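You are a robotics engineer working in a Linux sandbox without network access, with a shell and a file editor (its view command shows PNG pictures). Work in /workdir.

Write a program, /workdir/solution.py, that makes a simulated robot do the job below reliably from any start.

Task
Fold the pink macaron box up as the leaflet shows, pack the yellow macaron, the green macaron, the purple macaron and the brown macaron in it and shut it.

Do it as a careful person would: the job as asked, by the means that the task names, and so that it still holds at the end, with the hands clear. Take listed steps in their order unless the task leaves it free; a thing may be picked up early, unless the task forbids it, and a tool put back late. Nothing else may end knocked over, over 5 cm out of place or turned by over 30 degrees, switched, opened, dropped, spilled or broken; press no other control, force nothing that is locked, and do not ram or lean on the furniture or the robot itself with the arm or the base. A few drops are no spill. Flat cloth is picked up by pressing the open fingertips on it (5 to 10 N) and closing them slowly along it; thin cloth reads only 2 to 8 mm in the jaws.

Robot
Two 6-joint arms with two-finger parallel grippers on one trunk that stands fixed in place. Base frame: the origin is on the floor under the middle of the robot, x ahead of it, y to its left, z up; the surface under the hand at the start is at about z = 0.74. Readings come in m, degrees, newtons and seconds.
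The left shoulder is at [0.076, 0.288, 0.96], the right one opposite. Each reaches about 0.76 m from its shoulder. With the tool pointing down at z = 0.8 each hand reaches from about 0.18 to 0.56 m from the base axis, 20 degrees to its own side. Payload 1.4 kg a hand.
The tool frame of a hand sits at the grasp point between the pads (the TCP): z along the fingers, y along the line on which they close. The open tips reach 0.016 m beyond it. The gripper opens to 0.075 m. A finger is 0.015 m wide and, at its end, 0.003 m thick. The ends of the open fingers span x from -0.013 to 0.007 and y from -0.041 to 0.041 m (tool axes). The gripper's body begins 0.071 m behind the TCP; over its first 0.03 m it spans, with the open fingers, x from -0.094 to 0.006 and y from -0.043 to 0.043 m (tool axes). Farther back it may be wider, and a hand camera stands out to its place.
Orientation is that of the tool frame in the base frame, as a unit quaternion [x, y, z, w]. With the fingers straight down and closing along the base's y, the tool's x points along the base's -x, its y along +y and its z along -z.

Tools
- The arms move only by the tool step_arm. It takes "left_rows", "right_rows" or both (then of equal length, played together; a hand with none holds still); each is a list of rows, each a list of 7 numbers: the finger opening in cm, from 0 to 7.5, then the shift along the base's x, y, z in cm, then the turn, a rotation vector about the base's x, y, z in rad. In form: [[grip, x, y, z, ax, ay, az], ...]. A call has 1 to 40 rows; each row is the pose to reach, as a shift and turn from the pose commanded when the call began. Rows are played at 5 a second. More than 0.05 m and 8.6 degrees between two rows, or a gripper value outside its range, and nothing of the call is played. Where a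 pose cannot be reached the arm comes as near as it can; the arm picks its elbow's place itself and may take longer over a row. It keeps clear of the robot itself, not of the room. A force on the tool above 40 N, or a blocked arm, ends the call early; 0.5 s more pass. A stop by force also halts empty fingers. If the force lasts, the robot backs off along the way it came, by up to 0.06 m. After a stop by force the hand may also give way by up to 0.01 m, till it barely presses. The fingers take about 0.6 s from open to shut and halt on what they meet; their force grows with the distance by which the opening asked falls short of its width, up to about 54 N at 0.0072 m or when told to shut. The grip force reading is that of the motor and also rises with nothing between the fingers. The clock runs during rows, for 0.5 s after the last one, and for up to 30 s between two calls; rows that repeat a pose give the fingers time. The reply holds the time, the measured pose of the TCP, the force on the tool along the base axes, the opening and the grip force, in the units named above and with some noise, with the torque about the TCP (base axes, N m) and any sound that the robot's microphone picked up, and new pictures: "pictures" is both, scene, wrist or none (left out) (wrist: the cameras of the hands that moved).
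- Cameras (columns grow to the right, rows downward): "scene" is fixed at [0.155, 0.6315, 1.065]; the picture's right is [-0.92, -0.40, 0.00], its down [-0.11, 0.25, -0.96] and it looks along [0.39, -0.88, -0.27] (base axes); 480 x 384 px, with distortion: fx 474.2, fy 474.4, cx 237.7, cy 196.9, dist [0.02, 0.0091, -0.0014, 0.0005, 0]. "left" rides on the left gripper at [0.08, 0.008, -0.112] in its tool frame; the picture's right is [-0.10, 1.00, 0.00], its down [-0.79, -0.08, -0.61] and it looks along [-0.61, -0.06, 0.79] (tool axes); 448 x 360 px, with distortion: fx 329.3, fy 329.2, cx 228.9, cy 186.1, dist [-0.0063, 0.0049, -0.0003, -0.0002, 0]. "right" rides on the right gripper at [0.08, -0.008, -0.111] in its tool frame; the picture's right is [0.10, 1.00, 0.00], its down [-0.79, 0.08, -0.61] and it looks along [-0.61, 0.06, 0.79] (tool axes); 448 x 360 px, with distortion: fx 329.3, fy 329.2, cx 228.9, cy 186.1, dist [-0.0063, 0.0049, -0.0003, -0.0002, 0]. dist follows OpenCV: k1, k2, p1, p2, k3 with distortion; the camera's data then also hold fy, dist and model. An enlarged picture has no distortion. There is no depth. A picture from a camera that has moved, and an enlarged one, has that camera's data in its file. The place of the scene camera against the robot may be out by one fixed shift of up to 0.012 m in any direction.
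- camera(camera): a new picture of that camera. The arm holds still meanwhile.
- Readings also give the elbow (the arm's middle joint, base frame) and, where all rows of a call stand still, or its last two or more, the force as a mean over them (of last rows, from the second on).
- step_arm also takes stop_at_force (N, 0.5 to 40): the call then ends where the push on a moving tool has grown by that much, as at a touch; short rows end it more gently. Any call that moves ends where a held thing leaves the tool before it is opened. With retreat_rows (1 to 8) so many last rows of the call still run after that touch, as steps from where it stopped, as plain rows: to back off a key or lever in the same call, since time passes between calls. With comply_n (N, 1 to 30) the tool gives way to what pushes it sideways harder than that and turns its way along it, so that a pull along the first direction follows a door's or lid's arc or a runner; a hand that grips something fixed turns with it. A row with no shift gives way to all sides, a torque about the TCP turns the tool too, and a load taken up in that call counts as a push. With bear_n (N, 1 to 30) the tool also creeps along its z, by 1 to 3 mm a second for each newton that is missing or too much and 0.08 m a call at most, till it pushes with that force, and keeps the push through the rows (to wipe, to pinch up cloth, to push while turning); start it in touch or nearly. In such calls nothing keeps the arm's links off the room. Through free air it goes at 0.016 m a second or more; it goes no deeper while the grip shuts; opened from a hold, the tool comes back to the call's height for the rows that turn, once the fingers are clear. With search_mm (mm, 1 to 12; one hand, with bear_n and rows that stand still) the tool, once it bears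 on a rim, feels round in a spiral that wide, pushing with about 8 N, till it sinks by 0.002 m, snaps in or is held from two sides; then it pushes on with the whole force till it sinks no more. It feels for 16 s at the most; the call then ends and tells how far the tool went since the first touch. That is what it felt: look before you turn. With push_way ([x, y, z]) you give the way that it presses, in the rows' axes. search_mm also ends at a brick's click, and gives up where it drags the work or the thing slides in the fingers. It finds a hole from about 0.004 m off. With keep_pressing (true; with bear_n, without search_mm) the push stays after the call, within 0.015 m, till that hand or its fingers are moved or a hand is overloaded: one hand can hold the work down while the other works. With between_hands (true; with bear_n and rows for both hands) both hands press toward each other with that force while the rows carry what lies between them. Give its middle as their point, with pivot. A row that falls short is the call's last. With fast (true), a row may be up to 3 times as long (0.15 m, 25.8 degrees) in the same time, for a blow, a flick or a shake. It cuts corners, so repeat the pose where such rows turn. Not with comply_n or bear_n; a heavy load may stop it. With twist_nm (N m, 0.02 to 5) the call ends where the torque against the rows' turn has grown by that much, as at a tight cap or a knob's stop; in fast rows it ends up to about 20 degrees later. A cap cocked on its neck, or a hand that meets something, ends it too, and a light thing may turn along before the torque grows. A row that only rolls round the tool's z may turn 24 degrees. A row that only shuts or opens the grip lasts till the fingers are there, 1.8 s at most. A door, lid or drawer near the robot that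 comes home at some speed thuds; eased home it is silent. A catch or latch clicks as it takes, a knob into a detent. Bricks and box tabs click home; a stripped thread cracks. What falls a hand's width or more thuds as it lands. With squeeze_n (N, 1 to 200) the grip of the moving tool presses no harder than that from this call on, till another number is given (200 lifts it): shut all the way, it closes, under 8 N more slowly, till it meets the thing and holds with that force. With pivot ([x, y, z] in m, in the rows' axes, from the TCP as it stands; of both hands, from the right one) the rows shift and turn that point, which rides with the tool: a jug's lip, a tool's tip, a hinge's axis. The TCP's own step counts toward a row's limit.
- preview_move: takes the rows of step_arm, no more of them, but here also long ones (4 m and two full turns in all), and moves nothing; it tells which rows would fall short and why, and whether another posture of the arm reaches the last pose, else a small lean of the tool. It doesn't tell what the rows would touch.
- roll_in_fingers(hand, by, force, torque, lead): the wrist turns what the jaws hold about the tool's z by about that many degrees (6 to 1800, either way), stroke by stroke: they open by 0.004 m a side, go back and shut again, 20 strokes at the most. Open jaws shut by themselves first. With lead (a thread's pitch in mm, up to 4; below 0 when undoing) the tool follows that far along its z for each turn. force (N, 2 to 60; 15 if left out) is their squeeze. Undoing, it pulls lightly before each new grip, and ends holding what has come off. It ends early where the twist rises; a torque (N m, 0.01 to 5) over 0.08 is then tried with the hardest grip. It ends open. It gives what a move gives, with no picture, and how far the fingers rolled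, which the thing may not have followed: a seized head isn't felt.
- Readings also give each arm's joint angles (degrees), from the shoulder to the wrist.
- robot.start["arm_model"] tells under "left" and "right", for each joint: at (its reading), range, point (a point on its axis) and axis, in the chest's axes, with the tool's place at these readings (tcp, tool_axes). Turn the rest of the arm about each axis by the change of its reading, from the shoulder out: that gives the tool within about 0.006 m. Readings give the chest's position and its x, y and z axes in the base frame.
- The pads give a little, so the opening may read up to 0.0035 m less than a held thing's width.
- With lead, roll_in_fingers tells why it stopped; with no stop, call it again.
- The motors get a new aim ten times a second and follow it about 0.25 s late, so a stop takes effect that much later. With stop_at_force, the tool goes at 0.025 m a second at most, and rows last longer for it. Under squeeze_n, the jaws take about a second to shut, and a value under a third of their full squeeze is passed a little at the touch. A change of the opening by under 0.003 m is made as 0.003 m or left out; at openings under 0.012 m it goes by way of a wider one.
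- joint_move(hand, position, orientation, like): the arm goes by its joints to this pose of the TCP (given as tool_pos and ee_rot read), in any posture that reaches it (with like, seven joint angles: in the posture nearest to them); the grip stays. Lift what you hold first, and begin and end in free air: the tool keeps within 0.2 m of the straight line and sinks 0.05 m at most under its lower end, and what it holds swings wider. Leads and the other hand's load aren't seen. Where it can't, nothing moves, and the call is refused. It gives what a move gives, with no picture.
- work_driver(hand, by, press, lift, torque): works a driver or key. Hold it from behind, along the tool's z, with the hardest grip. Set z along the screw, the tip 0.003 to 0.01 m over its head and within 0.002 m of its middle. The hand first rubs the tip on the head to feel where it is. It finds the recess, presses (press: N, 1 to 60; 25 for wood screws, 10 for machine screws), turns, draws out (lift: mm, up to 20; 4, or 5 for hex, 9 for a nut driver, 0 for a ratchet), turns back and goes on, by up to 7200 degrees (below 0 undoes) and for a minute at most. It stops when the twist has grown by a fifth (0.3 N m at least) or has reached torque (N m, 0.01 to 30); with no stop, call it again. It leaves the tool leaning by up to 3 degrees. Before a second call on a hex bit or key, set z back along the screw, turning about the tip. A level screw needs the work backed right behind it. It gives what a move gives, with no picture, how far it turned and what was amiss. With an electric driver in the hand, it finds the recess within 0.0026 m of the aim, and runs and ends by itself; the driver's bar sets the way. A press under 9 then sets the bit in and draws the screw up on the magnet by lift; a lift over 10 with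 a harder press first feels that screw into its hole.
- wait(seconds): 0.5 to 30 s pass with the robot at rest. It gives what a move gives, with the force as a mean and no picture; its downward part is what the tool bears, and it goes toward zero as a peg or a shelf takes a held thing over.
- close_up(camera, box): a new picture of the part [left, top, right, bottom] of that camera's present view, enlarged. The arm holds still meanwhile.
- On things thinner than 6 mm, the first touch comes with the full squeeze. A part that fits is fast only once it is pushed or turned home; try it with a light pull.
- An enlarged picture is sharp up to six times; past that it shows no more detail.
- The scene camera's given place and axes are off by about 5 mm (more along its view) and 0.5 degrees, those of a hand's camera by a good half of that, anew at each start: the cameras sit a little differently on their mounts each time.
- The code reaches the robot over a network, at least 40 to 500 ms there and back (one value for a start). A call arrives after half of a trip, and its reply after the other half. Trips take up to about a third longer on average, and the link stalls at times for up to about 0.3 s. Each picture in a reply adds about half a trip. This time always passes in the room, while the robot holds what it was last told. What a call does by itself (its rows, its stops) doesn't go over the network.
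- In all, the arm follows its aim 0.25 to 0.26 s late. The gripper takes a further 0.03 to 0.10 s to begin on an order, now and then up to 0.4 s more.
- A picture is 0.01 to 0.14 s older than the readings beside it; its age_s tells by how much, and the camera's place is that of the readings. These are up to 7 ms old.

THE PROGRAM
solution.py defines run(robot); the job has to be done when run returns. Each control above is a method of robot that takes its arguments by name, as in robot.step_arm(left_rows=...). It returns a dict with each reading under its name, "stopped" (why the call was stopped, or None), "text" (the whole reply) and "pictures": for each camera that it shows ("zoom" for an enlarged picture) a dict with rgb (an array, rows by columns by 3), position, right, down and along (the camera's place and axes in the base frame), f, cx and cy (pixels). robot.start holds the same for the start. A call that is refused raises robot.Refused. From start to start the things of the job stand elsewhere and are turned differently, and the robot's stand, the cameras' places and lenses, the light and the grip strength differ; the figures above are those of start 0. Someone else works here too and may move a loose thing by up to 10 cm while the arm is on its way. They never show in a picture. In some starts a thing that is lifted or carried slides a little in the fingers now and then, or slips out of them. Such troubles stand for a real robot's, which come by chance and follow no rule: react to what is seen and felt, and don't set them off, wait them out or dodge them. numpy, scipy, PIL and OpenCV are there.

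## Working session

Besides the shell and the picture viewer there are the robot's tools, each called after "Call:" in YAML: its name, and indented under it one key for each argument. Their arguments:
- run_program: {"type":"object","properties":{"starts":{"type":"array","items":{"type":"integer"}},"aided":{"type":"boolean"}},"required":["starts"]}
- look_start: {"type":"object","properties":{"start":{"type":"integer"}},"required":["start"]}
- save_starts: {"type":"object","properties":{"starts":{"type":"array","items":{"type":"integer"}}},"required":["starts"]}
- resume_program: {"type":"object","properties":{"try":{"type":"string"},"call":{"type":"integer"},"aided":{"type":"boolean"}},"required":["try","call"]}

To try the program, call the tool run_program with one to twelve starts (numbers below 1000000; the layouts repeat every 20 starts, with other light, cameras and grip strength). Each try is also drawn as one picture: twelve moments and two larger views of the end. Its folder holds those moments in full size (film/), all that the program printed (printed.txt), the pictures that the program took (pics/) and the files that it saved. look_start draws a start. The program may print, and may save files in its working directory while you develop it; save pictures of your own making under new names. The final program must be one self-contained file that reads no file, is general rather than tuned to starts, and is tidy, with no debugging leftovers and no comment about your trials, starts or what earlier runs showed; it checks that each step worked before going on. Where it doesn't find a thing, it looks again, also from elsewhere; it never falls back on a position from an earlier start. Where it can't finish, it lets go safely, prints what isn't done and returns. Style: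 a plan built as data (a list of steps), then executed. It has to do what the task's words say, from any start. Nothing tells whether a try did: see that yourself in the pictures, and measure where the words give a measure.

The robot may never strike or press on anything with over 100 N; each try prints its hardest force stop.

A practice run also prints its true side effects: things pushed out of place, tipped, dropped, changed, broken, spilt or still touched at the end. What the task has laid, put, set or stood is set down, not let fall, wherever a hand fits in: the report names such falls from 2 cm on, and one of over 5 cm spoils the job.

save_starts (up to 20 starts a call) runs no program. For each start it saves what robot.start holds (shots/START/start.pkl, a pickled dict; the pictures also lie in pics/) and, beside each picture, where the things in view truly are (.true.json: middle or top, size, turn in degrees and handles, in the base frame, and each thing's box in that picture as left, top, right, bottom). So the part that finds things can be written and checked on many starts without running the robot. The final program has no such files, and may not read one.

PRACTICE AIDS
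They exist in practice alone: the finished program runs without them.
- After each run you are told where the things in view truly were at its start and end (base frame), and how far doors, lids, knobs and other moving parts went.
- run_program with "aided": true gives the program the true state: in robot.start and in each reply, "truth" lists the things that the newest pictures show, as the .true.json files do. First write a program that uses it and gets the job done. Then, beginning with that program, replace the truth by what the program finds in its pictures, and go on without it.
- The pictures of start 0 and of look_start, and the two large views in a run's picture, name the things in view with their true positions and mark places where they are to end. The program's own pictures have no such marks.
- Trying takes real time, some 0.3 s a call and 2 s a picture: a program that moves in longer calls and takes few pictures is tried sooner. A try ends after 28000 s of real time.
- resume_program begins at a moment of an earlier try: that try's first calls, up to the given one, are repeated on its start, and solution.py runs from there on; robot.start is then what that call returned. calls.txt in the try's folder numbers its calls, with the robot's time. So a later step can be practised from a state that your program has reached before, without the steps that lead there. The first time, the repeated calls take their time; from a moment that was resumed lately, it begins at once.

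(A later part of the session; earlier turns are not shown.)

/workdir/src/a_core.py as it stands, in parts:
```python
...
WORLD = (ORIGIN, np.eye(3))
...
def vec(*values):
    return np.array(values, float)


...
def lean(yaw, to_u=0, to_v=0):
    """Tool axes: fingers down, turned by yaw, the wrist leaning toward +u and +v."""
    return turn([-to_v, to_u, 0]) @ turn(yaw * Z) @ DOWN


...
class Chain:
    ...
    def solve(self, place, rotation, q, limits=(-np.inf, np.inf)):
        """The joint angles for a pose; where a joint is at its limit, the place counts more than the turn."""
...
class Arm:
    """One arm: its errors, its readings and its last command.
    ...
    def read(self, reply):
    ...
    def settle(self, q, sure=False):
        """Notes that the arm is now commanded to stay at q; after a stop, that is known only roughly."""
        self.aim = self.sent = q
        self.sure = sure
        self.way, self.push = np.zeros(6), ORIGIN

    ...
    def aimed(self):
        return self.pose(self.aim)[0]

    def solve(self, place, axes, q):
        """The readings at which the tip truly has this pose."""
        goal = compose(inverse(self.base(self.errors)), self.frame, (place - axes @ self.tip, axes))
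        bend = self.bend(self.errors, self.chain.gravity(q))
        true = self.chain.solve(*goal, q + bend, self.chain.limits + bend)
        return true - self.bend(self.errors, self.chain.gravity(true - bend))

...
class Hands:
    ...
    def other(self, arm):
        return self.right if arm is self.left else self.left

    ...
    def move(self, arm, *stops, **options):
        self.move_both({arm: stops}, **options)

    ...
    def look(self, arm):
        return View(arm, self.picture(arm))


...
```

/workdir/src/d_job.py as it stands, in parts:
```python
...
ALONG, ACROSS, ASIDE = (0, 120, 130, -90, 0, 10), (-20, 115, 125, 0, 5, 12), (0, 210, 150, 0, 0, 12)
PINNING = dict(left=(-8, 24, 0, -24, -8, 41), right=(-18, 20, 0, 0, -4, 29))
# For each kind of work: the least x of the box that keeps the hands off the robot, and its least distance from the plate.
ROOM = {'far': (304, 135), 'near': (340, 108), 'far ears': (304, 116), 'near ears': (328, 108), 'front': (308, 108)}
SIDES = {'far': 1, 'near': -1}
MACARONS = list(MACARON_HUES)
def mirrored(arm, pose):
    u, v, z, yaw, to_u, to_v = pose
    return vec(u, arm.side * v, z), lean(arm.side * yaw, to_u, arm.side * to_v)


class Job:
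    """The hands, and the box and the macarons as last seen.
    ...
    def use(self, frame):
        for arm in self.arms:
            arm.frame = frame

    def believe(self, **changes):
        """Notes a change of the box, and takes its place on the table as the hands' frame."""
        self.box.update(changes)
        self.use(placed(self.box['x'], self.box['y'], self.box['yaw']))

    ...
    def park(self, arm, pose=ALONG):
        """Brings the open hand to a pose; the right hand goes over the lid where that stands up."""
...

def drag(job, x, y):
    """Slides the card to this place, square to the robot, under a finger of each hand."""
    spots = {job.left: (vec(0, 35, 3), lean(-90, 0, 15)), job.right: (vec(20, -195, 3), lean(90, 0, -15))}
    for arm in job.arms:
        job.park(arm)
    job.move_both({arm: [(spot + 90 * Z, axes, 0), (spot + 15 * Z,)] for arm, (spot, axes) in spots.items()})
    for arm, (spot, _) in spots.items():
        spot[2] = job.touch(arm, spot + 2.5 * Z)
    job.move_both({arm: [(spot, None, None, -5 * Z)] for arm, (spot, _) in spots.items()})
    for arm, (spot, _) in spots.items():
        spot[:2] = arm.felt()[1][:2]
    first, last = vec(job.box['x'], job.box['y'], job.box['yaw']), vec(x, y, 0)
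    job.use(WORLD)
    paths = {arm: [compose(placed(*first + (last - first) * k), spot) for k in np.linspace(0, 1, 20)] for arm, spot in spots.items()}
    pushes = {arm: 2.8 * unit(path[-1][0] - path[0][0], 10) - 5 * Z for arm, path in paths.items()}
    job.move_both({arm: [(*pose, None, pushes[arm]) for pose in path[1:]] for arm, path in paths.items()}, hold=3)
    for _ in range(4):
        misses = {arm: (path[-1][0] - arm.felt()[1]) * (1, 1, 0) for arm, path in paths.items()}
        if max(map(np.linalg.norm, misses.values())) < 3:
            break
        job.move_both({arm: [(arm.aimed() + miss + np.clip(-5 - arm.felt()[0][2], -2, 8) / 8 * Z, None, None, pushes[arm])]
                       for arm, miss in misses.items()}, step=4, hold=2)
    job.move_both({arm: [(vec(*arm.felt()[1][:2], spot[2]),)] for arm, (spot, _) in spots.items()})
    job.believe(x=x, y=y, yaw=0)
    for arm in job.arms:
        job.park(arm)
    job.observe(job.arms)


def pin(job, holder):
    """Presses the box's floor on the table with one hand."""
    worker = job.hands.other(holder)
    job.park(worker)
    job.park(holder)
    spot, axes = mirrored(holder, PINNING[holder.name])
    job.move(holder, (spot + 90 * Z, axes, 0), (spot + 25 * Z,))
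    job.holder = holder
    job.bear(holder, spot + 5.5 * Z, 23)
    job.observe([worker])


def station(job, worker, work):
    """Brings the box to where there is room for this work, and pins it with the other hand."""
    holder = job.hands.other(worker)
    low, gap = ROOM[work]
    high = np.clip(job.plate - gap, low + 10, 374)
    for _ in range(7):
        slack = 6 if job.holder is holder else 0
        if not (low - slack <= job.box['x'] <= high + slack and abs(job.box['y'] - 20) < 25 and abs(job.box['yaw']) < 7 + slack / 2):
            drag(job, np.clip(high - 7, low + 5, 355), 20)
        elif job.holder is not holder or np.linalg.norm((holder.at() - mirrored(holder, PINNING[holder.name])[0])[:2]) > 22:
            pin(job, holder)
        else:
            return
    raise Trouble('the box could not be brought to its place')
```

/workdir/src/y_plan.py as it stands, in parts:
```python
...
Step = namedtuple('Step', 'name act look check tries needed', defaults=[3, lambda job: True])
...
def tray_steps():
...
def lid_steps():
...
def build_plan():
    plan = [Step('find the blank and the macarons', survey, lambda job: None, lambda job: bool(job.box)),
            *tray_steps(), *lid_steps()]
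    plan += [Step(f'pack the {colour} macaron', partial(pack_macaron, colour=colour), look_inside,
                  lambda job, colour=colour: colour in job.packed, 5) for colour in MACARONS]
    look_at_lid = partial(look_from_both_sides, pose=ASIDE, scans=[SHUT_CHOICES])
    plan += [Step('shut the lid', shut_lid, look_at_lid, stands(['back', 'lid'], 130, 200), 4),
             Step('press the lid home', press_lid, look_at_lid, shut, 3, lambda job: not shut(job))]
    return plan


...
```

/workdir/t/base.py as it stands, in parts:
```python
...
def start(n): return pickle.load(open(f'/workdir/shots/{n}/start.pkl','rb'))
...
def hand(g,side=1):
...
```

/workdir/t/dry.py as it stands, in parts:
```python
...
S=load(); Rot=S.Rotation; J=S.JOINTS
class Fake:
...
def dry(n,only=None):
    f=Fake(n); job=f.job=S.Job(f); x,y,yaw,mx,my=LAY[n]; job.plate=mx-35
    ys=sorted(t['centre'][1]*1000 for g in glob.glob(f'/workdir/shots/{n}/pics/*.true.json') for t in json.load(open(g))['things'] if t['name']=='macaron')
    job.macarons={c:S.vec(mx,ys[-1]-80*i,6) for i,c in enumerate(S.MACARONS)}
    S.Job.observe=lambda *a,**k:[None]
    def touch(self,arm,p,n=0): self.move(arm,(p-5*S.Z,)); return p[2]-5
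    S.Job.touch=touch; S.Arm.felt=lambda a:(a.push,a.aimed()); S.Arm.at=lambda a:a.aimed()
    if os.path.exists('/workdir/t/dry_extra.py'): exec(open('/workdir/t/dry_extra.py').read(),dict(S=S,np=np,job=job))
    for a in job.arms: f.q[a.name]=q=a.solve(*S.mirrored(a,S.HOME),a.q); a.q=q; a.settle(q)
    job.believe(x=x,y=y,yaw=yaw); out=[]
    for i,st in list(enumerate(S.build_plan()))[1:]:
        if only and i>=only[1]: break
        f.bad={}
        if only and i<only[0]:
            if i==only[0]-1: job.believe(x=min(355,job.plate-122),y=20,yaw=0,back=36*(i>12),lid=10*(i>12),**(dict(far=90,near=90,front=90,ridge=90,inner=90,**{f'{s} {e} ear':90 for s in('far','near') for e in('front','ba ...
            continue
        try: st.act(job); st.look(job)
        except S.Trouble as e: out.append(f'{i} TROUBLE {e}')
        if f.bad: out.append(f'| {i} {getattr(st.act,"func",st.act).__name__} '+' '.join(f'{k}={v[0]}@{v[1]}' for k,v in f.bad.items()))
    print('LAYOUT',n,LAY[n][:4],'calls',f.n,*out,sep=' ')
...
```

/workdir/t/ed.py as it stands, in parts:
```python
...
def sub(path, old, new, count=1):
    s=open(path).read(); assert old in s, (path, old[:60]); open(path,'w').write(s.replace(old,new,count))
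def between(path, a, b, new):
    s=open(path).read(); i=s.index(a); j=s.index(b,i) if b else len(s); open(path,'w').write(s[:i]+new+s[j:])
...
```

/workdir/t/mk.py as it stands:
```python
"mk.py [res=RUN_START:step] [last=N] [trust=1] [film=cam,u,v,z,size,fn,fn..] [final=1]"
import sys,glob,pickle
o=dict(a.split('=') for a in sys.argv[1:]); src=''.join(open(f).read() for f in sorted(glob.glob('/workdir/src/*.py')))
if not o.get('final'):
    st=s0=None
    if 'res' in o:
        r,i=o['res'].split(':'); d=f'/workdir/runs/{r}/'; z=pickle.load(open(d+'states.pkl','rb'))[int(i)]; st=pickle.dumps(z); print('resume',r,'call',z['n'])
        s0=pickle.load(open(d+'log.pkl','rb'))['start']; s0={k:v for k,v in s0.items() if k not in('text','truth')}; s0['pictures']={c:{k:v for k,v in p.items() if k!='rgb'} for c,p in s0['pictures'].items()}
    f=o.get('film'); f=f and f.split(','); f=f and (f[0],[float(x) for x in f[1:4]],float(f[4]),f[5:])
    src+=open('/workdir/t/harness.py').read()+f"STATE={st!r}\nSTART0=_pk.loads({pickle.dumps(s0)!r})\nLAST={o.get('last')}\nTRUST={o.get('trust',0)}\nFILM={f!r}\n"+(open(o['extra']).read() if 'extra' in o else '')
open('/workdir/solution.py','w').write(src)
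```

View /tmp/g.png

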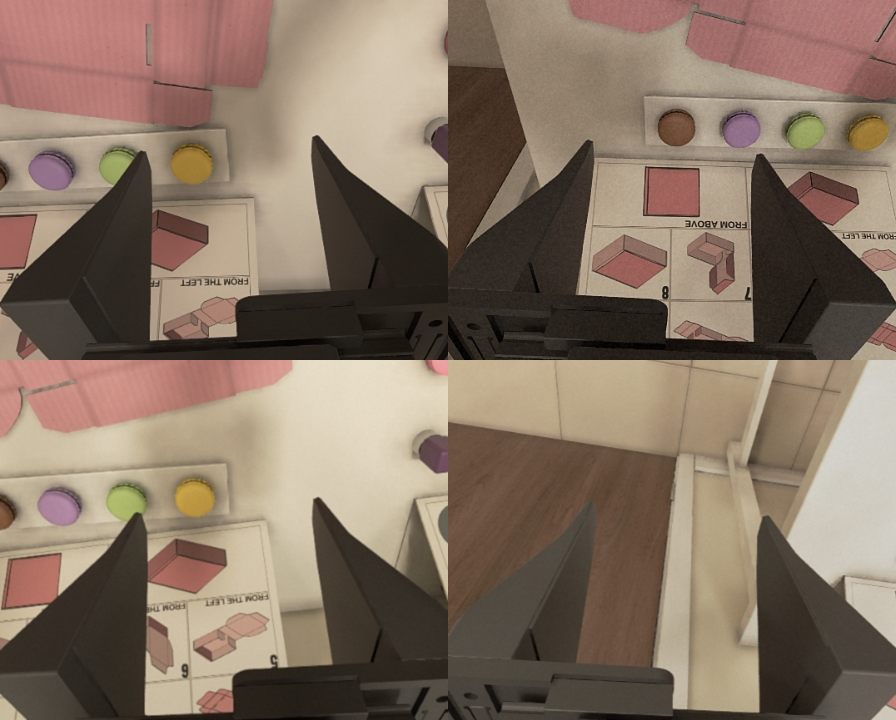

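```bash
cd /workdir/t; cat dry_extra.py; python3 - <<'EOF'
from base import *
for n,c,pts in ((1,'left',[(255,198,743),(2,205,743),(228,181,746),(226,129,746)]),(1,'right',[(140,158,743),(400,172,743),(197,147,746),(197,97,746)]),(16,'left',[(266,160,743),(2,178,743),(231,150,746),(228,103,746)])):
    p=start(n)['pictures'][c]
    for u,v,z in pts:
        d=np.array(p['along'])+np.array(p['right'])*(u-p['cx'])/p['f']+np.array(p['down'])*(v-p['cy'])/p['f']; o=np.array(p['position'])*1000
        print(n,c,o+d*(z-o[2])/d[2])
EOF
cat > room.py <<'EOF'
"room.py step x,y,yaw ... : margins of one step with the box at a given place"
import sys; args=sys.argv[1:]; sys.argv=sys.argv[:1]
from dry import *
def room(i,x,y,yaw,n=1,plate=425):
    f=Fake(n); job=f.job=S.Job(f); job.plate=plate
    S.Job.observe=lambda *a,**k:[None]
    def touch(self,arm,p,n=0): self.move(arm,(p-5*S.Z,)); return p[2]-5
    S.Job.touch=touch; S.Arm.felt=lambda a:(a.push,a.aimed()); S.Arm.at=lambda a:a.aimed()
    def station(job,worker,work):
        if job.holder is not job.hands.other(worker): S.pin(job,job.hands.other(worker))
    S.station=station; S.working_x=lambda job,w=340:x
    for a in job.arms: f.q[a.name]=q=a.solve(*S.mirrored(a,S.HOME),a.q); a.q=q; a.settle(q)
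    job.believe(x=x,y=y,yaw=yaw,back=36*(i>13),lid=10*(i>13),**(dict(far=90) if i>1 else {}),**(dict(near=90) if i>2 else {}),**(dict(front=90,ridge=90,inner=90,**{f'{s} {e} ear':90 for s in('far','near') for e in('front','back')}) if i>11 else {}),**({'flap':67,'far wing':97,'near wing':97} if i>18 else {}))
    st=S.build_plan()[i]; st.act(job); st.look(job)
    print(i,(x,y,yaw),' '.join(f'{k}={v[0]}@{v[1]}' for k,v in f.bad.items() if k[:4] not in('card',)))
if __name__=='__main__':
    for a in args[1:]: room(int(args[0]),*map(int,a.split(',')))
EOF
python3 room.py 2 340,20,0 325,20,0 310,20,0 310,50,0 310,20,8 295,20,15; python3 room.py 1 300,20,0 285,20,0 285,-10,0 270,-10,0
```

```text
S.Job.observe=lambda self,arms,*k:[None]
ALL=dict(job.macarons)
def fm(view,colour,h=6):
    return [(1,ALL[colour])] if h==6 else [(1,S.compose(S.box_frame(job.box),(S.SLOTS[S.MACARONS.index(colour)],np.eye(3)))[0])]*(colour not in job.macarons)
S.find_macarons=fm; S.Hands.look=lambda *a:None
_r=getattr(S.Arm,'read0',S.Arm.read); S.Arm.read0=_r
def rd(a,r):
    _r(a,r)
    import sys; f=sys._getframe()
    while f:
        if f.f_code.co_name in('pick_macaron','take_box','pack_macaron') and a.width<1: a.width=46 if f.f_code.co_name[0]=='p' else 9; break
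        f=f.f_back
S.Arm.read=rd
_p=getattr(S,'pry0',S.pry); S.pry0=_p
def pry(job,arm,c,*a):
    _p(job,arm,c,*a); job.believe(**{{1:'far',-1:'near',0:'ridge'}[int(c.outward[0])]:10})
S.pry=pry
1 left [518.   87.1 743. ]
1 left [ 495.6 -239.6  743. ]
1 left [485.2  56.1 746. ]
1 left [415.   61.6 746. ]
1 right [ 492.4 -325.3  743. ]
1 right [478.9  27.9 743. ]
1 right [ 465.9 -251.2  746. ]
1 right [ 398.8 -254.6  746. ]
16 left [489.6 253.8 743. ]
16 left [478.2 -99.8 743. ]
16 left [467.4 210.4 746. ]
16 left [404.7 213.6 746. ]
2 (340, 20, 0) lowl=-4@pry:18
2 (325, 20, 0) lowl=-5@pry:18 platr=-5@pry:26
2 (310, 20, 0) lowl=-4@pry:18 platr=-20@pry:26 platl=2@pry:18
2 (310, 50, 0) lowl=-2@pry:18 platr=-20@pry:26 platl=2@pry:18
2 (310, 20, 8) platl=-18@pry:18 lowl=-4@pry:18 platr=-16@reach_table:4
2 (295, 20, 15) platl=-20@bear:4 lowl=-4@pry:18 platr=-20@reach_table:3
1 (300, 20, 0) lowl=-3@pry:18
1 (285, 20, 0) platl=-7@bear:4 lowl=-2@pry:18
1 (285, -10, 0) platl=-7@bear:4 lowl=-4@pry:18
1 (270, -10, 0) platl=-20@bear:4 lowl=-4@pry:18
```

```bash
cd /workdir/t; cat > /tmp/r1.py <<'EOF'
import sys; sys.argv=['x']; sys.path.insert(0,'/workdir/t')
from room import *
for pose in [(-8,24,0,-24,-8,41),(-12,38,0,-35,0,42),(-10,30,0,-30,-4,41),(-8,30,0,-30,-2,40),(-8,26,0,-34,-6,41)]:
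    S.PINNING['left']=pose; print(pose)
    for i,x in ((1,278),(1,290)): room(i,x,20,0,plate=421)
S.PINNING['left']=(-8,24,0,-24,-8,41)
for i,x,yaw in ((2,337,-6),(2,332,-6),(3,337,-6),(3,328,-6),(4,304,0),(5,304,0),(6,328,-6),(7,308,0),(8,308,0),(9,308,0),(10,308,0),(11,308,0),(12,308,0),(13,309,0),(14,309,0),(15,309,0),(16,309,0),(17,309,0),(18,309,0),(25,309,0)):
    try: room(i,x,20 if i<17 or i>18 else 60,yaw,plate=421)
    except S.Trouble as e: print(i,e)
EOF
python3 /tmp/r1.py 2>&1 | cut -c1-200
```

```text
(-8, 24, 0, -24, -8, 41)
1 (278, 20, 0) platl=-14@bear:4 lowl=-2@pry:18
1 (290, 20, 0) platl=-2@bear:4 lowl=-2@pry:18
(-12, 38, 0, -35, 0, 42)
1 (278, 20, 0) lowl=-1@pry:18
1 (290, 20, 0) lowl=-2@pry:18
(-10, 30, 0, -30, -4, 41)
1 (278, 20, 0) platl=-2@bear:4 lowl=0@pry:18
1 (290, 20, 0) lowl=-1@pry:18
(-8, 30, 0, -30, -2, 40)
1 (278, 20, 0) lowl=3@pry:18
1 (290, 20, 0) lowl=3@bear:4
(-8, 26, 0, -34, -6, 41)
1 (278, 20, 0) platl=-2@bear:4 lowl=-3@pry:18
1 (290, 20, 0) lowl=-3@pry:18
2 (337, 20, -6) lowl=-4@pry:18 platr=1@pry:26
2 (332, 20, -6) lowl=-4@pry:18 platr=-4@pry:26
3 (337, 20, -6) lowl=-1@bear:4
3 (328, 20, -6) lowl=0@bear:4 platr=4@fold_ear:19
4 (304, 20, 0) lowl=-1@bear:4
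5 (304, 20, 0) 
6 (328, 20, -6) J6l=1@fold_ear:20
7 (308, 20, 0) 
8 (308, 20, 0) links=2@crease_ridge:12
9 (308, 20, 0) 
10 (308, 20, 0) 
11 (308, 20, 0) 
12 (308, 20, 0) 
13 the front wall is not in the fingers
14 the front wall is not in the fingers
15 the front wall is not in the fingers
16 the front wall is not in the fingers
17 (309, 60, 0) J4r=2@park:5
18 (309, 60, 0) J4r=2@park:5 elbowr=0@press_wing:7
25 the front wall is not in the fingers
```

```bash
cd /workdir/t; cat > /tmp/e.py <<'EOF'
exec(open('/workdir/t/ed.py').read())
sub(D,'''PINNING = dict(left=(-8, 24, 0, -24, -8, 41), right=(-18, 20, 0, 0, -4, 29))
# For each kind of work: the least x of the box that keeps the hands off the robot, and its least distance from the plate.
ROOM = {'far': (304, 135), 'near': (340, 108), 'far ears': (304, 116), 'near ears': (328, 108), 'front': (308, 108)}
''','''PINNING = dict(left=vec(-8, 24, 0, -24, -8, 41), right=vec(-18, 20, 0, 0, -4, 29))
PINNING_CLOSE = vec(0, 6, 0, -6, 6, -1)
DRAGGING = dict(left=[(0, 35), (30, 35), (50, 35)], right=[(20, -195), (50, -195), (55, -150)])
# For each kind of work: the least x of the box that keeps the hands off the robot, and its least distance from the plate;
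# then the least x and the yaw that do where the plate's edge is nearer than NARROW.
ROOM = {'far': (304, 135, 280, 0), 'near': (340, 108, 333, -6), 'far ears': (304, 116, 303, 0),
        'near ears': (328, 108, 327, -6), 'front': (308, 108, 307, 0)}
NARROW = 438
''')
sub(D,'''def drag(job, x, y):
    """Slides the card to this place, square to the robot, under a finger of each hand."""
    spots = {job.left: (vec(0, 35, 3), lean(-90, 0, 15)), job.right: (vec(20, -195, 3), lean(90, 0, -15))}
    for arm in job.arms:
        job.park(arm)
''','''def drag(job, x, y, yaw=0):
    """Slides the card to this place under a finger of each hand."""
    spots = {}
    for arm in job.arms:
        job.park(arm)
        origin, axes = arm.frame
        spot = max((vec(*spot, 3) for spot in DRAGGING[arm.name]), key=lambda spot: min((origin + axes @ spot)[0], 260))
        spots[arm] = spot, lean(-90 * arm.side, 0, 15 * arm.side)
''')
sub(D,"vec(x, y, 0)\n    job.use(WORLD)","vec(x, y, yaw)\n    job.use(WORLD)")
sub(D,"job.believe(x=x, y=y, yaw=0)","job.believe(x=x, y=y, yaw=yaw)")
sub(D,'''def pin(job, holder):''','''def widen_room(job):
    """Nudges the plate back with the blank's edge, by no more than the gap behind it."""
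    drag(job, min(job.plate + 21, NARROW + 8) - 119.5, 20)
    shift = max(job.box['x'] + 119.5 - job.plate, 0)
    job.plate += shift
    job.macarons = {colour: place + shift * X for colour, place in job.macarons.items()}


def pin(job, holder):''')
sub(D,"mirrored(holder, PINNING[holder.name])\n    job.move","mirrored(holder, PINNING[holder.name] + PINNING_CLOSE * (job.box['x'] < 298))\n    job.move")
between(D,"    low, gap = ROOM[work]\n","        elif job.holder is not holder",'''    low, gap, narrow_low, narrow_yaw = ROOM[work]
    low, yaw = (narrow_low, narrow_yaw) if job.plate < NARROW else (low, 0)
    high = np.clip(job.plate - gap, low + 10, 374)
    for _ in range(7):
        slack = 6 if job.holder is holder else 0
        if not (low - slack <= job.box['x'] <= high + slack and abs(job.box['y'] - 20) < 25 and abs(job.box['yaw'] - yaw) < 7 + slack / 2):
            drag(job, np.clip(high - 7, low + 5, 355), 20, yaw)
''')
sub(Yp,'''            *tray_steps(), *lid_steps()]''','''            Step('make room to fold', widen_room, lambda job: None, lambda job: job.plate > 405, 2, lambda job: job.plate < NARROW),
            *tray_steps(), *lid_steps()]''')
EOF
cat ed.py; python3 /tmp/e.py; tail -18 ../src/d_job.py; sed -i 's/try: st.act(job); st.look(job)/if i==1 and not st.needed(job): continue\n        try: st.act(job); st.look(job)/' dry.py; python3 dry.py 1-3 $(seq 0 19) | cut -c1-330; cat harness.py
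```

```text
import os; os.chdir('/workdir')
def sub(path, old, new, count=1):
    s=open(path).read(); assert old in s, (path, old[:60]); open(path,'w').write(s.replace(old,new,count))
def between(path, a, b, new):
    s=open(path).read(); i=s.index(a); j=s.index(b,i) if b else len(s); open(path,'w').write(s[:i]+new+s[j:])
A,B,C,D,E,F,G,XL,Yp=['src/%s.py'%n for n in('a_core','b_vision','c_calibration','d_job','e_tray','f_lid','g_pack','x_looks','y_plan')]
    job.observe([worker])


def station(job, worker, work):
    """Brings the box to where there is room for this work, and pins it with the other hand."""
    holder = job.hands.other(worker)
    low, gap, narrow_low, narrow_yaw = ROOM[work]
    low, yaw = (narrow_low, narrow_yaw) if job.plate < NARROW else (low, 0)
    high = np.clip(job.plate - gap, low + 10, 374)
    for _ in range(7):
        slack = 6 if job.holder is holder else 0
        if not (low - slack <= job.box['x'] <= high + slack and abs(job.box['y'] - 20) < 25 and abs(job.box['yaw'] - yaw) < 7 + slack / 2):
            drag(job, np.clip(high - 7, low + 5, 355), 20, yaw)
        elif job.holder is not holder or np.linalg.norm((holder.at() - mirrored(holder, PINNING[holder.name])[0])[:2]) > 22:
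            pin(job, holder)
        else:
            return
    raise Trouble('the box could not be brought to its place')
LAYOUT 0 (342, -54, 18, 544) calls 59 | 2 fold_side lowl=-4@pry:18
LAYOUT 1 (269, -62, -10, 444) calls 73 | 2 fold_side lowl=4@pry:18
LAYOUT 2 (332, -8, 7, 538) calls 59 | 2 fold_side lowl=-4@pry:18
LAYOUT 3 (322, 75, -23, 538) calls 59 | 2 fold_side lowl=-4@pry:18
LAYOUT 4 (355, 13, -18, 545) calls 59 | 2 fold_side lowl=-4@pry:18
LAYOUT 5 (318, 9, 6, 537) calls 45 | 2 fold_side lowl=-5@pry:18
LAYOUT 6 (337, -35, -18, 545) calls 59 | 2 fold_side lowl=-4@pry:18
LAYOUT 7 (323, 26, 2, 484) calls 59 | 2 fold_side lowl=-3@pry:18
LAYOUT 8 (381, 69, -34, 595) calls 59 | 2 fold_side lowl=-5@pry:18
LAYOUT 9 (317, -60, -1, 495) calls 59 | 2 fold_side lowl=-3@pry:18
LAYOUT 10 (357, -44, -13, 542) calls 59 | 2 fold_side lowl=-4@pry:18
LAYOUT 11 (261, -13, 7, 491) calls 59 | 2 fold_side lowl=-3@pry:18
LAYOUT 12 (391, 2, -17, 589) calls 59 | 2 fold_side lowl=-4@pry:18
LAYOUT 13 (274, 37, -21, 491) calls 59 | 2 fold_side lowl=-3@pry:18
LAYOUT 14 (384, 32, 18, 595) calls 59 | 2 fold_side lowl=-4@pry:18
LAYOUT 15 (303, 136, 5, 481) calls 59 | 2 fold_side lowl=-1@pry:18
LAYOUT 16 (229, 154, 5, 436) calls 73
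LAYOUT 17 (297, 52, -10, 485) calls 59 | 2 fold_side lowl=-3@pry:18
LAYOUT 18 (273, 40, 2, 487) calls 59 | 2 fold_side lowl=-1@pry:18
LAYOUT 19 (273, 46, -23, 495) calls 59 | 2 fold_side lowl=-3@pry:18


# ======== dev harness
import pickle as _pk, copy as _copy, time as _time, traceback as _tb
np.set_printoptions(precision=1,suppress=True,linewidth=200)
class _D: n=0; shown={}; r=None; truth={}; fresh=set(); pics=[]; obs=[]; states={}; out=None; job=None; macs=[]; film=[]; t=0
_TN={'left side':'far','right side':'near','left front ear':'far front ear','right front ear':'near front ear','left back ear':'far back ear','right back ear':'near back ear','front wall':'front','wall top':'ridge','inner wall':'inner','back wall':'back','lid':'lid','lid flap':'flap','left lid wing':'far wing','right lid wing':'near wing'}
def _ab(k): return ''.join(w[0] for w in k.split()) if ' ' in k else k[:3]
def _log(*a): print(_D.n,*a,file=_D.out,flush=True)
def _truth(r):
    if r.get('truth') is None: return
    _D.macs=[np.array(t['centre'])*1000-[0,0,740] for t in r['truth'] if t['name']=='macaron']
    for t in r['truth']:
        k=t['name'].replace('pink macaron box','').strip()
        if k in _TN: _D.truth[_TN[k]]=t['now']; _D.fresh.add(_TN[k])
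        if t['name']=='pink macaron box': _D.truth.update(x=t['centre'][0]*1000,y=t['centre'][1]*1000,yaw=t['yaw']%360-180,tilt=t['tilt']); _D.fresh|={'x','y','yaw'}
def _tr(full=1): return ' '.join('%s%s%.0f'%(_ab(k),'=' if k in _D.fresh else '~',v) for k,v in _D.truth.items() if abs(v)>.6 and (full or abs(v-_D.shown.get(k,0))>.5))
_call=Hands.call
def _spy(self,control,**kw):
    r=_call(self,control,**kw); _D.n+=1; _D.t=r.get('t',_D.t); _D.r=r if 'left_force' in r else _D.r
    if r.get('pictures'): _truth(r)
    ex=[l for l in r['text'].split('\n') if l and not l.startswith(('t:','left_','right_','chest','left joints','right joints','stops so far'))]
    if ex and control not in('camera','close_up'): _log('   !',' | '.join(ex)[:300])
    return r
Hands.call=_spy
def _film(hands):
    c=hands.scene; f=hands.left.frame; d=(f[0]+f[1]@vec(*FILM[1])+[0,0,740])/1000-c['position']; z=d@c['along']; u=c['cx']+c['f']*(d@c['right'])/z; v=c['cy']+c['f']*(d@c['down'])/z
    w=min(480,FILM[2]/1000*c['f']/z); h=w*.8; u=np.clip(u,w/2,480-w/2); v=np.clip(v,h/2,384-h/2); _D.fresh=set()
    if FILM[0]=='scene': p=hands.call('close_up',camera='scene',box=[int(x) for x in(u-w/2,v-h/2,u+w/2,v+h/2)])['pictures']['zoom']
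    else: p=hands.call('camera',camera=FILM[0])['pictures'][FILM[0]]
    _D.film.append((_D.n,cv2.resize(p['rgb'],(480,384),interpolation=cv2.INTER_AREA))); _log('   film',len(_D.film)-1,_tr(0)); _D.shown=dict(_D.truth)
_mv=Hands.move_both
def _move(self,stops,**kw):
    import sys; f=sys._getframe(1)
    while f.f_code.co_name in('move','move_both','hover'): f=f.f_back
    try: _mv(self,stops,**kw)
    finally:
        for a in stops:
            p,at=a.felt(); _log('  ',f.f_code.co_name,a.name[0],'aim',a.aimed(),'off',(at if a.push.any() else a.at())-a.aimed(),'felt',p.round(),'ff',a.push+0,'w%.1f g%.0f T%.1f'%(a.width,_D.r[a.name+'_grasp_force'],a.torques()[1]))
    if FILM and f.f_code.co_name in FILM[3]: _film(self)
Hands.move_both=_move
_pic=Hands.picture
def _picture(self,arm):
    p=_pic(self,arm); _D.pics.append(dict(p,arm=arm.name,n=_D.n)); return p
Hands.picture=_picture
_obs=Job.observe
_fi=Fit.__init__
def _fit(self,*a,**k): _fi(self,*a,**k); _D.fit=self
Fit.__init__=_fit
def _observe(self,arms,*a,**kw):
    _D.fresh=set(); before=dict(self.box); k=len(_D.pics); fit=None; t=_time.process_time()
    try: return _obs(self,arms,*a,**kw)
    finally:
        fit=_D.fit; _D.obs.append(dict(n=_D.n,pics=list(range(k,len(_D.pics))),before=before,args=a,kw=kw,after=dict(self.box),truth=dict(_D.truth),fresh=set(_D.fresh),step=_D.step))
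        _log('OBS',len(_D.obs)-1,fit and '%d %.2f'%(fit.count,fit.share),' '.join('%s=%.0f%s'%(_ab(k),v,'(%.0f)'%_D.truth[k] if k in _D.fresh else '') for k,v in self.box.items() if k in('x','y','yaw') or abs(v-before.get(k,0))>2.5 or k in _D.fresh and abs(_D.truth[k]-v)>2.5),'%.0fs'%(_time.process_time()-t))
        if TRUST:
            self.believe(**{k:v for k,v in _D.truth.items() if k in _D.fresh and k in PANELS and (k in self.box or abs(v)>2)})
Job.observe=_observe
_fm=find_macarons
def find_macarons(view,colour,*a):
    r=_fm(view,colour,*a)
    if r and _D.job.box: _log('   mac',colour,*['%.2f %s'%(s,p[:2]) for s,p in r[:2]],'true',min(_D.macs,key=lambda m:np.linalg.norm(m-r[0][1]),default=None))
    return r
_AK=('errors','mount','white','aim','sent','way','push','grip','tip','frame','sure')
def _stash(job,i):
    d={k:v for k,v in vars(job).items() if k not in('hands','left','right','arms','move','move_both','holder','loaded','packer')}
    _D.states[i]=_copy.deepcopy(dict(n=_D.n,i=i,job=d,holder=job.holder and job.holder.name,arms={a.name:dict({k:getattr(a,k) for k in _AK},chain=vars(a.chain)) for a in job.arms},truth=_D.truth,scene=job.hands.scene,heard=job.hands.heard))
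def _restore(job,st):
    vars(job).update(st['job']); _D.n=st['n']; _D.truth=st['truth']; job.hands.scene=st['scene']; job.hands.heard=st.get('heard','click')
    for a in job.arms: d=dict(st['arms'][a.name]); vars(a.chain).update(d.pop('chain')); vars(a).update(dict({'sure':True},**d)); a.read(job.hands.robot.start0)
    job.holder={a.name:a for a in job.arms}.get(st['holder'])
    if job.row is None and job.macarons: job.row=np.median(list(job.macarons.values()),0)
_wd=withdraw
def withdraw(job):
    import sys; _log('TROUBLE',sys.exc_info()[1]); _wd(job)
def run(robot):
    _D.out=open('log.txt','w'); st=_pk.loads(STATE) if STATE else None; first=0
    class P:
        def __getattr__(s,k): return getattr(robot,k)
    r=P(); r.start0=robot.start
    if st: r.start=dict(START0)
    job=_D.job=Job(r); job.hands.scene={k:v for k,v in r.start['pictures']['scene'].items() if k!='rgb'}; _truth(robot.start)
    if st: _restore(job,st); first=st['i']
    plan=build_plan(); res=[]
    try:
        for i,step in list(enumerate(plan))[first:LAST]:
            _stash(job,i); _D.step=step.name; _log('==',i,step.name,'t=%.0f'%_D.t); tries=[0]
            def action(*a,step=step): tries[0]+=1; _log('-- try',tries[0]); return step.act(*a)
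            ok=perform(job,step._replace(act=action)); res.append('%d%s'%(i,'' if tries[0]<2 else 'x%d'%tries[0]))
            if not ok: print('FAILED',i,step.name); break
        else: _stash(job,i+1)
    except Exception: print(_tb.format_exc()[-700:])
    finally:
        print(' '.join(r for r in res if 'x' in r),'|',_tr()); _log('END',_tr())
        _pk.dump(dict(pics=_D.pics,obs=_D.obs,film=_D.film,start={k:v for k,v in r.start.items()},arms={a.name:{k:getattr(a,k) for k in _AK} for a in job.arms}),open('log.pkl','wb')); _pk.dump(_D.states,open('states.pkl','wb'))
```

```bash
cd /workdir/t; python3 mk.py
```

```text
(no output)
```

Call:
run_program:
  starts: [41,56,59,52]
  aided: true

```text
start 41: the program ran to its end; ended at 1815 s after 890 calls; force stops 0; side effects: none; picture: runs/089_start41/film.png
truly, at the start (base frame, m): pink macaron box middle [0.269, -0.062, 0.741], turned 170.0 degrees; macaron middle [0.442, 0.027, 0.757], turned 91.0 degrees; pink macaron box inside top [0.268, -0.064, 0.743], turned 170.0 degrees; macaron middle [0.444, -0.053, 0.757], turned 131.0 degrees; macaron middle [0.445, -0.133, 0.757], turned 171.0 degrees; macaron middle [0.446, -0.213, 0.757], turned -149.0 degrees; pink macaron box left lid wing middle [0.317, -0.274, 0.741], turned to 0.0 degrees (shut 90.0, open 0.0); pink macaron box left back ear middle [0.345, -0.178, 0.741], turned to 0.0 degrees (shut 90.0, open 0.0); pink macaron box lid middle [0.234, -0.256, 0.741], turned to 0.0 degrees (shut 90.0, open 0.0); pink macaron box back wall middle [0.251, -0.162, 0.741], turned to -0.0 degrees (shut 90.0, open 0.0); pink macaron box wall top middle [0.292, 0.064, 0.741], turned to -0.0 degrees (shut 90.0, open 0.0); pink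 macaron box inner wall middle [0.297, 0.09, 0.741], turned to 0.0 degrees (shut 90.0, open 0.0); pink macaron box front wall middle [0.287, 0.037, 0.741], turned to -0.0 degrees (shut 90.0, open 0.0); pink macaron box lid flap middle [0.217, -0.345, 0.741], turned to 0.0 degrees (shut 90.0, open 0.0); pink macaron box left side middle [0.363, -0.08, 0.741], turned to -0.0 degrees (shut 90.0, open 0.0); pink macaron box left front ear middle [0.381, 0.021, 0.741], turned to -0.0 degrees (shut 90.0, open 0.0)
truly, at the end (base frame, m): pink macaron box middle [0.306, 0.072, 0.741], turned 180.0 degrees; pink macaron box inside top [0.306, 0.071, 0.743], turned 180.0 degrees; pink macaron box wall top middle [0.307, 0.146, 0.79], turned to 89.3 degrees (shut 90.0, open 0.0); pink macaron box front wall middle [0.307, 0.149, 0.766], turned to 89.4 degrees (shut 90.0, open 0.0); pink macaron box inner wall middle [0.306, 0.142, 0.766], turned to 89.9 degrees (shut 90.0, open 0.0); pink macaron box lid flap middle [0.306, 0.137, 0.764], turned to 84.8 degrees (shut 90.0, open 0.0); pink macaron box lid middle [0.306, 0.065, 0.786], turned to 94.8 degrees (shut 90.0, open 0.0); pink macaron box right lid wing middle [0.241, 0.068, 0.768], turned to 97.1 degrees (shut 90.0, open 0.0); pink macaron box right side middle [0.235, 0.073, 0.766], turned to 90.5 degrees (shut 90.0, open 0.0); ribbed ring middle [0.325, 0.295, 0.747], turned -90.0 degrees; beaded ring middle [0.23, 0.295, 0.745], turned -90.0 degrees; pink macaron box left lid wing middle [0.371, 0.067, 0.768], turned to 96.8 degrees (shut 90.0, open 0.0); pink macaron box left side middle [0.378, 0.072, 0.766], turned to 89.7 degrees (shut 90.0, open 0.0); pink macaron box back wall middle [0.306, -0.005, 0.766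], turned to 87.6 degrees (shut 90.0, open 0.0); roller handle middle [0.42, 0.294, 0.767], turned -91.0 degrees; pink macaron box right back ear middle [0.262, -0.001, 0.765], turned to 89.5 degrees (shut 90.0, open 0.0)
truly, parts that move: pink macaron box left lid wing turns from 90 (shut) to 0 (open) degrees: 0 at the start, -0.9 to 172 on the way, 96.8 at the end; pink macaron box left back ear turns from 90 (shut) to 0 (open) degrees: 0 at the start, -72.2 to 168.8 on the way, 89.4 at the end; pink macaron box lid turns from 90 (shut) to 0 (open) degrees: 0 at the start, -1.8 to 94.8 on the way, 94.8 at the end; pink macaron box back wall turns from 90 (shut) to 0 (open) degrees: -0 at the start, -1.4 to 90.5 on the way, 87.6 at the end; pink macaron box wall top turns from 90 (shut) to 0 (open) degrees: -0 at the start, -0 to 108.5 on the way, 89.3 at the end; pink macaron box inner wall turns from 90 (shut) to 0 (open) degrees: 0 at the start, -5 to 110.3 on the way, 89.9 at the end; pink macaron box front wall turns from 90 (shut) to 0 (open) degrees: -0 at the start, -0.1 to 90.5 on the way, 89.4 at the end; pink macaron box lid flap turns from 90 (shut) to 0 (open) degrees: 0 at the start, -13.6 to 130.2 on the way, 84.8 at the end
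crease the top of the front wall: a pose was out of reach
 | x=306 y=72 fw~97 fbe~89 lid=95 bac~36 rid=89 inn=90 fro=89 fla=85 far~90 ffe=90 nfe=90 nea=90 nbe~90 nw=97

start 56: the program ran to its end; ended at 389 s after 258 calls; force stops 0; side effects: mac box is still touched; picture: runs/089_start56/film.png
truly, at the start (base frame, m): pink macaron box middle [0.229, 0.154, 0.741], turned -175.0 degrees; macaron middle [0.444, 0.177, 0.757], turned 86.0 degrees; pink macaron box inside top [0.229, 0.152, 0.743], turned -175.0 degrees; macaron middle [0.439, 0.098, 0.757], turned 126.0 degrees; macaron middle [0.434, 0.018, 0.757], turned 166.0 degrees; macaron middle [0.428, -0.062, 0.757], turned -154.0 degrees; pink macaron box left front ear middle [0.316, 0.264, 0.741], turned to -0.0 degrees (shut 90.0, open 0.0); pink macaron box front wall middle [0.221, 0.254, 0.741], turned to -0.0 degrees (shut 90.0, open 0.0); pink macaron box wall top middle [0.218, 0.281, 0.741], turned to -0.0 degrees (shut 90.0, open 0.0); pink macaron box left side middle [0.324, 0.162, 0.741], turned to -0.0 degrees (shut 90.0, open 0.0); pink macaron box inner wall middle [0.216, 0.308, 0.741], turned to 0.0 degrees (shut 90.0, open 0.0); ribbed ring middle [0.325, 0.445, 0.747], turned -90.0 degrees; pink macaron box left back ear middle [0.332, 0.062, 0.741], turned to 0.0 degrees (shut 90.0, open 0.0); roller handle middle [0.42, 0.445, 0.767], turned -90.0 degrees; pink macaron box back wall middle [0.237, 0.053, 0.741], turned to -0.0 degrees (shut 90.0, open 0.0); long plate middle [0.436, 0.058, 0.743], turned -94.0 degrees
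truly, at the end (base frame, m): pink macaron box middle [0.284, 0.016, 0.741], turned 179.0 degrees; macaron middle [0.446, 0.177, 0.757], turned 88.0 degrees; pink macaron box inside top [0.284, 0.014, 0.743], turned 179.0 degrees; macaron middle [0.443, 0.097, 0.757], turned 128.0 degrees; macaron middle [0.44, 0.018, 0.757], turned 168.0 degrees; macaron middle [0.436, -0.063, 0.757], turned -152.0 degrees; pink macaron box front wall middle [0.286, 0.117, 0.742], turned to 0.1 degrees (shut 90.0, open 0.0); pink macaron box wall top middle [0.286, 0.144, 0.742], turned to -0.0 degrees (shut 90.0, open 0.0); pink macaron box right side middle [0.188, 0.018, 0.742], turned to 0.2 degrees (shut 90.0, open 0.0); pink macaron box right front ear middle [0.19, 0.12, 0.742], turned to 0.0 degrees (shut 90.0, open 0.0); pink macaron box inner wall middle [0.287, 0.171, 0.742], turned to -0.0 degrees (shut 90.0, open 0.0); pink macaron box left side middle [0.379, 0.014, 0.741], turned to 0.0 degrees (shut 90.0, open 0.0); pink macaron box left front ear middle [0.381, 0.116, 0.742], turned to 0.1 degrees (shut 90.0, open 0.0); pink macaron box back wall middle [0.281, -0.085, 0.741], turned to 0.0 degrees (shut 90.0, open 0.0); pink macaron box lid middle [0.279, -0.18, 0.742], turned to -0.0 degrees (shut 90.0, open 0.0); long plate middle [0.442, 0.057, 0.743], turned -92.0 degrees
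truly, parts that move: pink macaron box left front ear turns from 90 (shut) to 0 (open) degrees: -0 at the start, -0 to 0.1 on the way, 0.1 at the end; pink macaron box front wall turns from 90 (shut) to 0 (open) degrees: -0 at the start, -0 to 0.1 on the way, 0.1 at the end; pink macaron box wall top turns from 90 (shut) to 0 (open) degrees: -0 at the start, -0 to -0 on the way, -0 at the end; pink macaron box left side turns from 90 (shut) to 0 (open) degrees: -0 at the start, -0.1 to 0.2 on the way, 0 at the end; pink macaron box inner wall turns from 90 (shut) to 0 (open) degrees: 0 at the start, 0 to 0 on the way, -0 at the end; pink macaron box left back ear turns from 90 (shut) to 0 (open) degrees: 0 at the start, 0 to 0.3 on the way, 0.3 at the end; pink macaron box back wall turns from 90 (shut) to 0 (open) degrees: -0 at the start, -0 to 0.1 on the way, 0 at the end; pink macaron box lid flap turns from 90 (shut) to 0 (open) degrees: 0 at the start, 0 to 0.2 on the way, 0.2 at the end
FAILED 2 fold the far side up
2x7 | x=284 y=16 yaw=-1

start 59: the program ran to its end; ended at 1393 s after 745 calls; force stops 0; side effects: none; picture: runs/089_start59/film.png
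truly, at the start (base frame, m): pink macaron box middle [0.273, 0.046, 0.741], turned 157.0 degrees; macaron middle [0.495, 0.17, 0.757], turned 90.0 degrees; pink macaron box inside top [0.272, 0.045, 0.743], turned 157.0 degrees; macaron middle [0.495, 0.09, 0.757], turned 130.0 degrees; macaron middle [0.495, 0.01, 0.757], turned 170.0 degrees; macaron middle [0.495, -0.07, 0.757], turned -150.0 degrees; pink macaron box back wall middle [0.233, -0.046, 0.741], turned to -0.0 degrees (shut 90.0, open 0.0); pink macaron box left back ear middle [0.321, -0.084, 0.741], turned to 0.0 degrees (shut 90.0, open 0.0); pink macaron box inner wall middle [0.335, 0.189, 0.741], turned to 0.0 degrees (shut 90.0, open 0.0); pink macaron box lid middle [0.195, -0.134, 0.741], turned to -0.0 degrees (shut 90.0, open 0.0); pink macaron box left lid wing middle [0.272, -0.17, 0.741], turned to 0.0 degrees (shut 90.0, open 0.0); pink macaron box wall top middle [0.324, 0.164, 0.741], turned to -0.0 degrees (shut 90.0, open 0.0); pink macaron box left side middle [0.361, 0.008, 0.741], turned to -0.0 degrees (shut 90.0, open 0.0); pink macaron box front wall middle [0.313, 0.139, 0.741], turned to -0.0 degrees (shut 90.0, open 0.0); pink macaron box right back ear middle [0.146, -0.008, 0.741], turned to 0.0 degrees (shut 90.0, open 0.0); pink macaron box left front ear middle [0.401, 0.102, 0.741], turned to -0.0 degrees (shut 90.0, open 0.0)
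truly, at the end (base frame, m): pink macaron box middle [0.342, 0.073, 0.741], turned -180.0 degrees; pink macaron box inside top [0.342, 0.072, 0.743], turned -180.0 degrees; pink macaron box wall top middle [0.342, 0.147, 0.79], turned to 89.7 degrees (shut 90.0, open 0.0); pink macaron box front wall middle [0.342, 0.15, 0.766], turned to 89.4 degrees (shut 90.0, open 0.0); pink macaron box right front ear middle [0.3, 0.146, 0.765], turned to 89.6 degrees (shut 90.0, open 0.0); pink macaron box lid flap middle [0.342, 0.139, 0.763], turned to 84.6 degrees (shut 90.0, open 0.0); pink macaron box lid middle [0.343, 0.066, 0.786], turned to 95.0 degrees (shut 90.0, open 0.0); pink macaron box right side middle [0.271, 0.073, 0.766], turned to 90.0 degrees (shut 90.0, open 0.0); pink macaron box right lid wing middle [0.277, 0.068, 0.768], turned to 95.2 degrees (shut 90.0, open 0.0); pink macaron box left lid wing middle [0.407, 0.069, 0.768], turned to 97.6 degrees (shut 90.0, open 0.0); pink macaron box left side middle [0.414, 0.074, 0.766], turned to 89.7 degrees (shut 90.0, open 0.0); pink macaron box back wall middle [0.343, -0.004, 0.766], turned to 87.6 degrees (shut 90.0, open 0.0); pink macaron box right back ear middle [0.299, 0.0, 0.765], turned to 89.4 degrees (shut 90.0, open 0.0); long plate middle [0.495, 0.05, 0.743], turned -90.0 degrees; roller handle middle [0.47, 0.445, 0.767], turned -90.0 degrees; leaflet middle [0.644, 0.05, 0.873], turned -90.0 degrees
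truly, parts that move: pink macaron box back wall turns from 90 (shut) to 0 (open) degrees: -0 at the start, -1.4 to 90.5 on the way, 87.6 at the end; pink macaron box left back ear turns from 90 (shut) to 0 (open) degrees: 0 at the start, -74.5 to 166.6 on the way, 89.4 at the end; pink macaron box inner wall turns from 90 (shut) to 0 (open) degrees: 0 at the start, -4.9 to 110.7 on the way, 89.4 at the end; pink macaron box lid turns from 90 (shut) to 0 (open) degrees: -0 at the start, -1.6 to 95.1 on the way, 95 at the end; pink macaron box left lid wing turns from 90 (shut) to 0 (open) degrees: 0 at the start, -0.8 to 172 on the way, 97.6 at the end; pink macaron box wall top turns from 90 (shut) to 0 (open) degrees: -0 at the start, -0 to 108.3 on the way, 89.7 at the end; pink macaron box left side turns from 90 (shut) to 0 (open) degrees: -0 at the start, -0 to 159.8 on the way, 89.7 at the end; pink macaron box front wall turns from 90 (shut) to 0 (open) degrees: -0 at the start, -0.1 to 90.5 on the way, 89.4 at the end
3x2 | x=342 y=73 bac~34 fbe~90 inn=89 lid=95 fw=98 rid=90 far~90 fro=89 nbe~90 ffe=90 nfe=90 nea=90 fla=85 nw=95

start 52: the program ran to its end; ended at 1041 s after 586 calls; force stops 0; side effects: mac box is still touched; picture: runs/089_start52/film.png
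truly, at the start (base frame, m): pink macaron box middle [0.391, 0.002, 0.741], turned 163.0 degrees; macaron middle [0.586, 0.148, 0.757], turned 91.0 degrees; pink macaron box inside top [0.39, 0.001, 0.743], turned 163.0 degrees; macaron middle [0.588, 0.068, 0.757], turned 131.0 degrees; macaron middle [0.59, -0.012, 0.757], turned 171.0 degrees; macaron middle [0.591, -0.092, 0.757], turned -149.0 degrees; pink macaron box back wall middle [0.362, -0.094, 0.741], turned to -0.0 degrees (shut 90.0, open 0.0); pink macaron box lid middle [0.335, -0.186, 0.741], turned to -0.0 degrees (shut 90.0, open 0.0); pink macaron box right back ear middle [0.271, -0.066, 0.741], turned to 0.0 degrees (shut 90.0, open 0.0); pink macaron box right lid wing middle [0.252, -0.164, 0.741], turned to 0.0 degrees (shut 90.0, open 0.0); pink macaron box left lid wing middle [0.415, -0.213, 0.741], turned to 0.0 degrees (shut 90.0, open 0.0); pink macaron box left back ear middle [0.454, -0.121, 0.741], turned to 0.0 degrees (shut 90.0, open 0.0); pink macaron box right side middle [0.299, 0.03, 0.741], turned to -0.0 degrees (shut 90.0, open 0.0); pink macaron box lid flap middle [0.308, -0.273, 0.741], turned to 0.0 degrees (shut 90.0, open 0.0); pink macaron box right front ear middle [0.329, 0.128, 0.741], turned to -0.0 degrees (shut 90.0, open 0.0); pink macaron box left side middle [0.482, -0.025, 0.741], turned to -0.0 degrees (shut 90.0, open 0.0)
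truly, at the end (base frame, m): pink macaron box middle [0.357, 0.008, 0.741], turned 178.0 degrees; macaron middle [0.586, 0.148, 0.757], turned 91.0 degrees; pink macaron box inside top [0.357, 0.006, 0.743], turned 178.0 degrees; macaron middle [0.588, 0.068, 0.757], turned 131.0 degrees; macaron middle [0.59, -0.012, 0.757], turned 171.0 degrees; macaron middle [0.591, -0.092, 0.757], turned -149.0 degrees; pink macaron box right back ear middle [0.31, -0.063, 0.765], turned to 90.5 degrees (shut 90.0, open 0.0); pink macaron box right side middle [0.286, 0.011, 0.766], turned to 90.9 degrees (shut 90.0, open 0.0); pink macaron box back wall middle [0.353, -0.093, 0.742], turned to 0.3 degrees (shut 90.0, open 0.0); pink macaron box left back ear middle [0.399, -0.07, 0.766], turned to 85.0 degrees (shut 90.0, open 0.0); pink macaron box left side middle [0.429, 0.005, 0.766], turned to 88.7 degrees (shut 90.0, open 0.0); pink macaron box right front ear middle [0.318, 0.083, 0.765], turned to 89.6 degrees (shut 90.0, open 0.0); pink macaron box left front ear middle [0.403, 0.08, 0.766], turned to 87.4 degrees (shut 90.0, open 0.0); pink macaron box front wall middle [0.361, 0.108, 0.742], turned to -0.0 degrees (shut 90.0, open 0.0); pink macaron box wall top middle [0.363, 0.136, 0.742], turned to 0.4 degrees (shut 90.0, open 0.0); pink macaron box inner wall middle [0.364, 0.163, 0.742], turned to 0.6 degrees (shut 90.0, open 0.0)
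truly, parts that move: pink macaron box back wall turns from 90 (shut) to 0 (open) degrees: -0 at the start, -0 to 0.3 on the way, 0.3 at the end; pink macaron box lid turns from 90 (shut) to 0 (open) degrees: -0 at the start, -0.1 to -0 on the way, -0 at the end; pink macaron box right back ear turns from 90 (shut) to 0 (open) degrees: 0 at the start, -78.9 to 166.9 on the way, 90.5 at the end; pink macaron box right lid wing turns from 90 (shut) to 0 (open) degrees: 0 at the start, 0 to 0.3 on the way, 0.2 at the end; pink macaron box left lid wing turns from 90 (shut) to 0 (open) degrees: 0 at the start, 0 to 0.2 on the way, 0.1 at the end; pink macaron box left back ear turns from 90 (shut) to 0 (open) degrees: 0 at the start, -73.7 to 167.3 on the way, 85 at the end; pink macaron box right side turns from 90 (shut) to 0 (open) degrees: -0 at the start, -0 to 161.4 on the way, 90.9 at the end; pink macaron box lid flap turns from 90 (shut) to 0 (open) degrees: 0 at the start, 0 to 0.2 on the way, 0.2 at the end
FAILED 8 raise the front wall
2x2 8x6 | x=357 y=8 yaw=-2 nbe=90 fbe=85 nea=91 nfe=90 far=89 ffe=87
```

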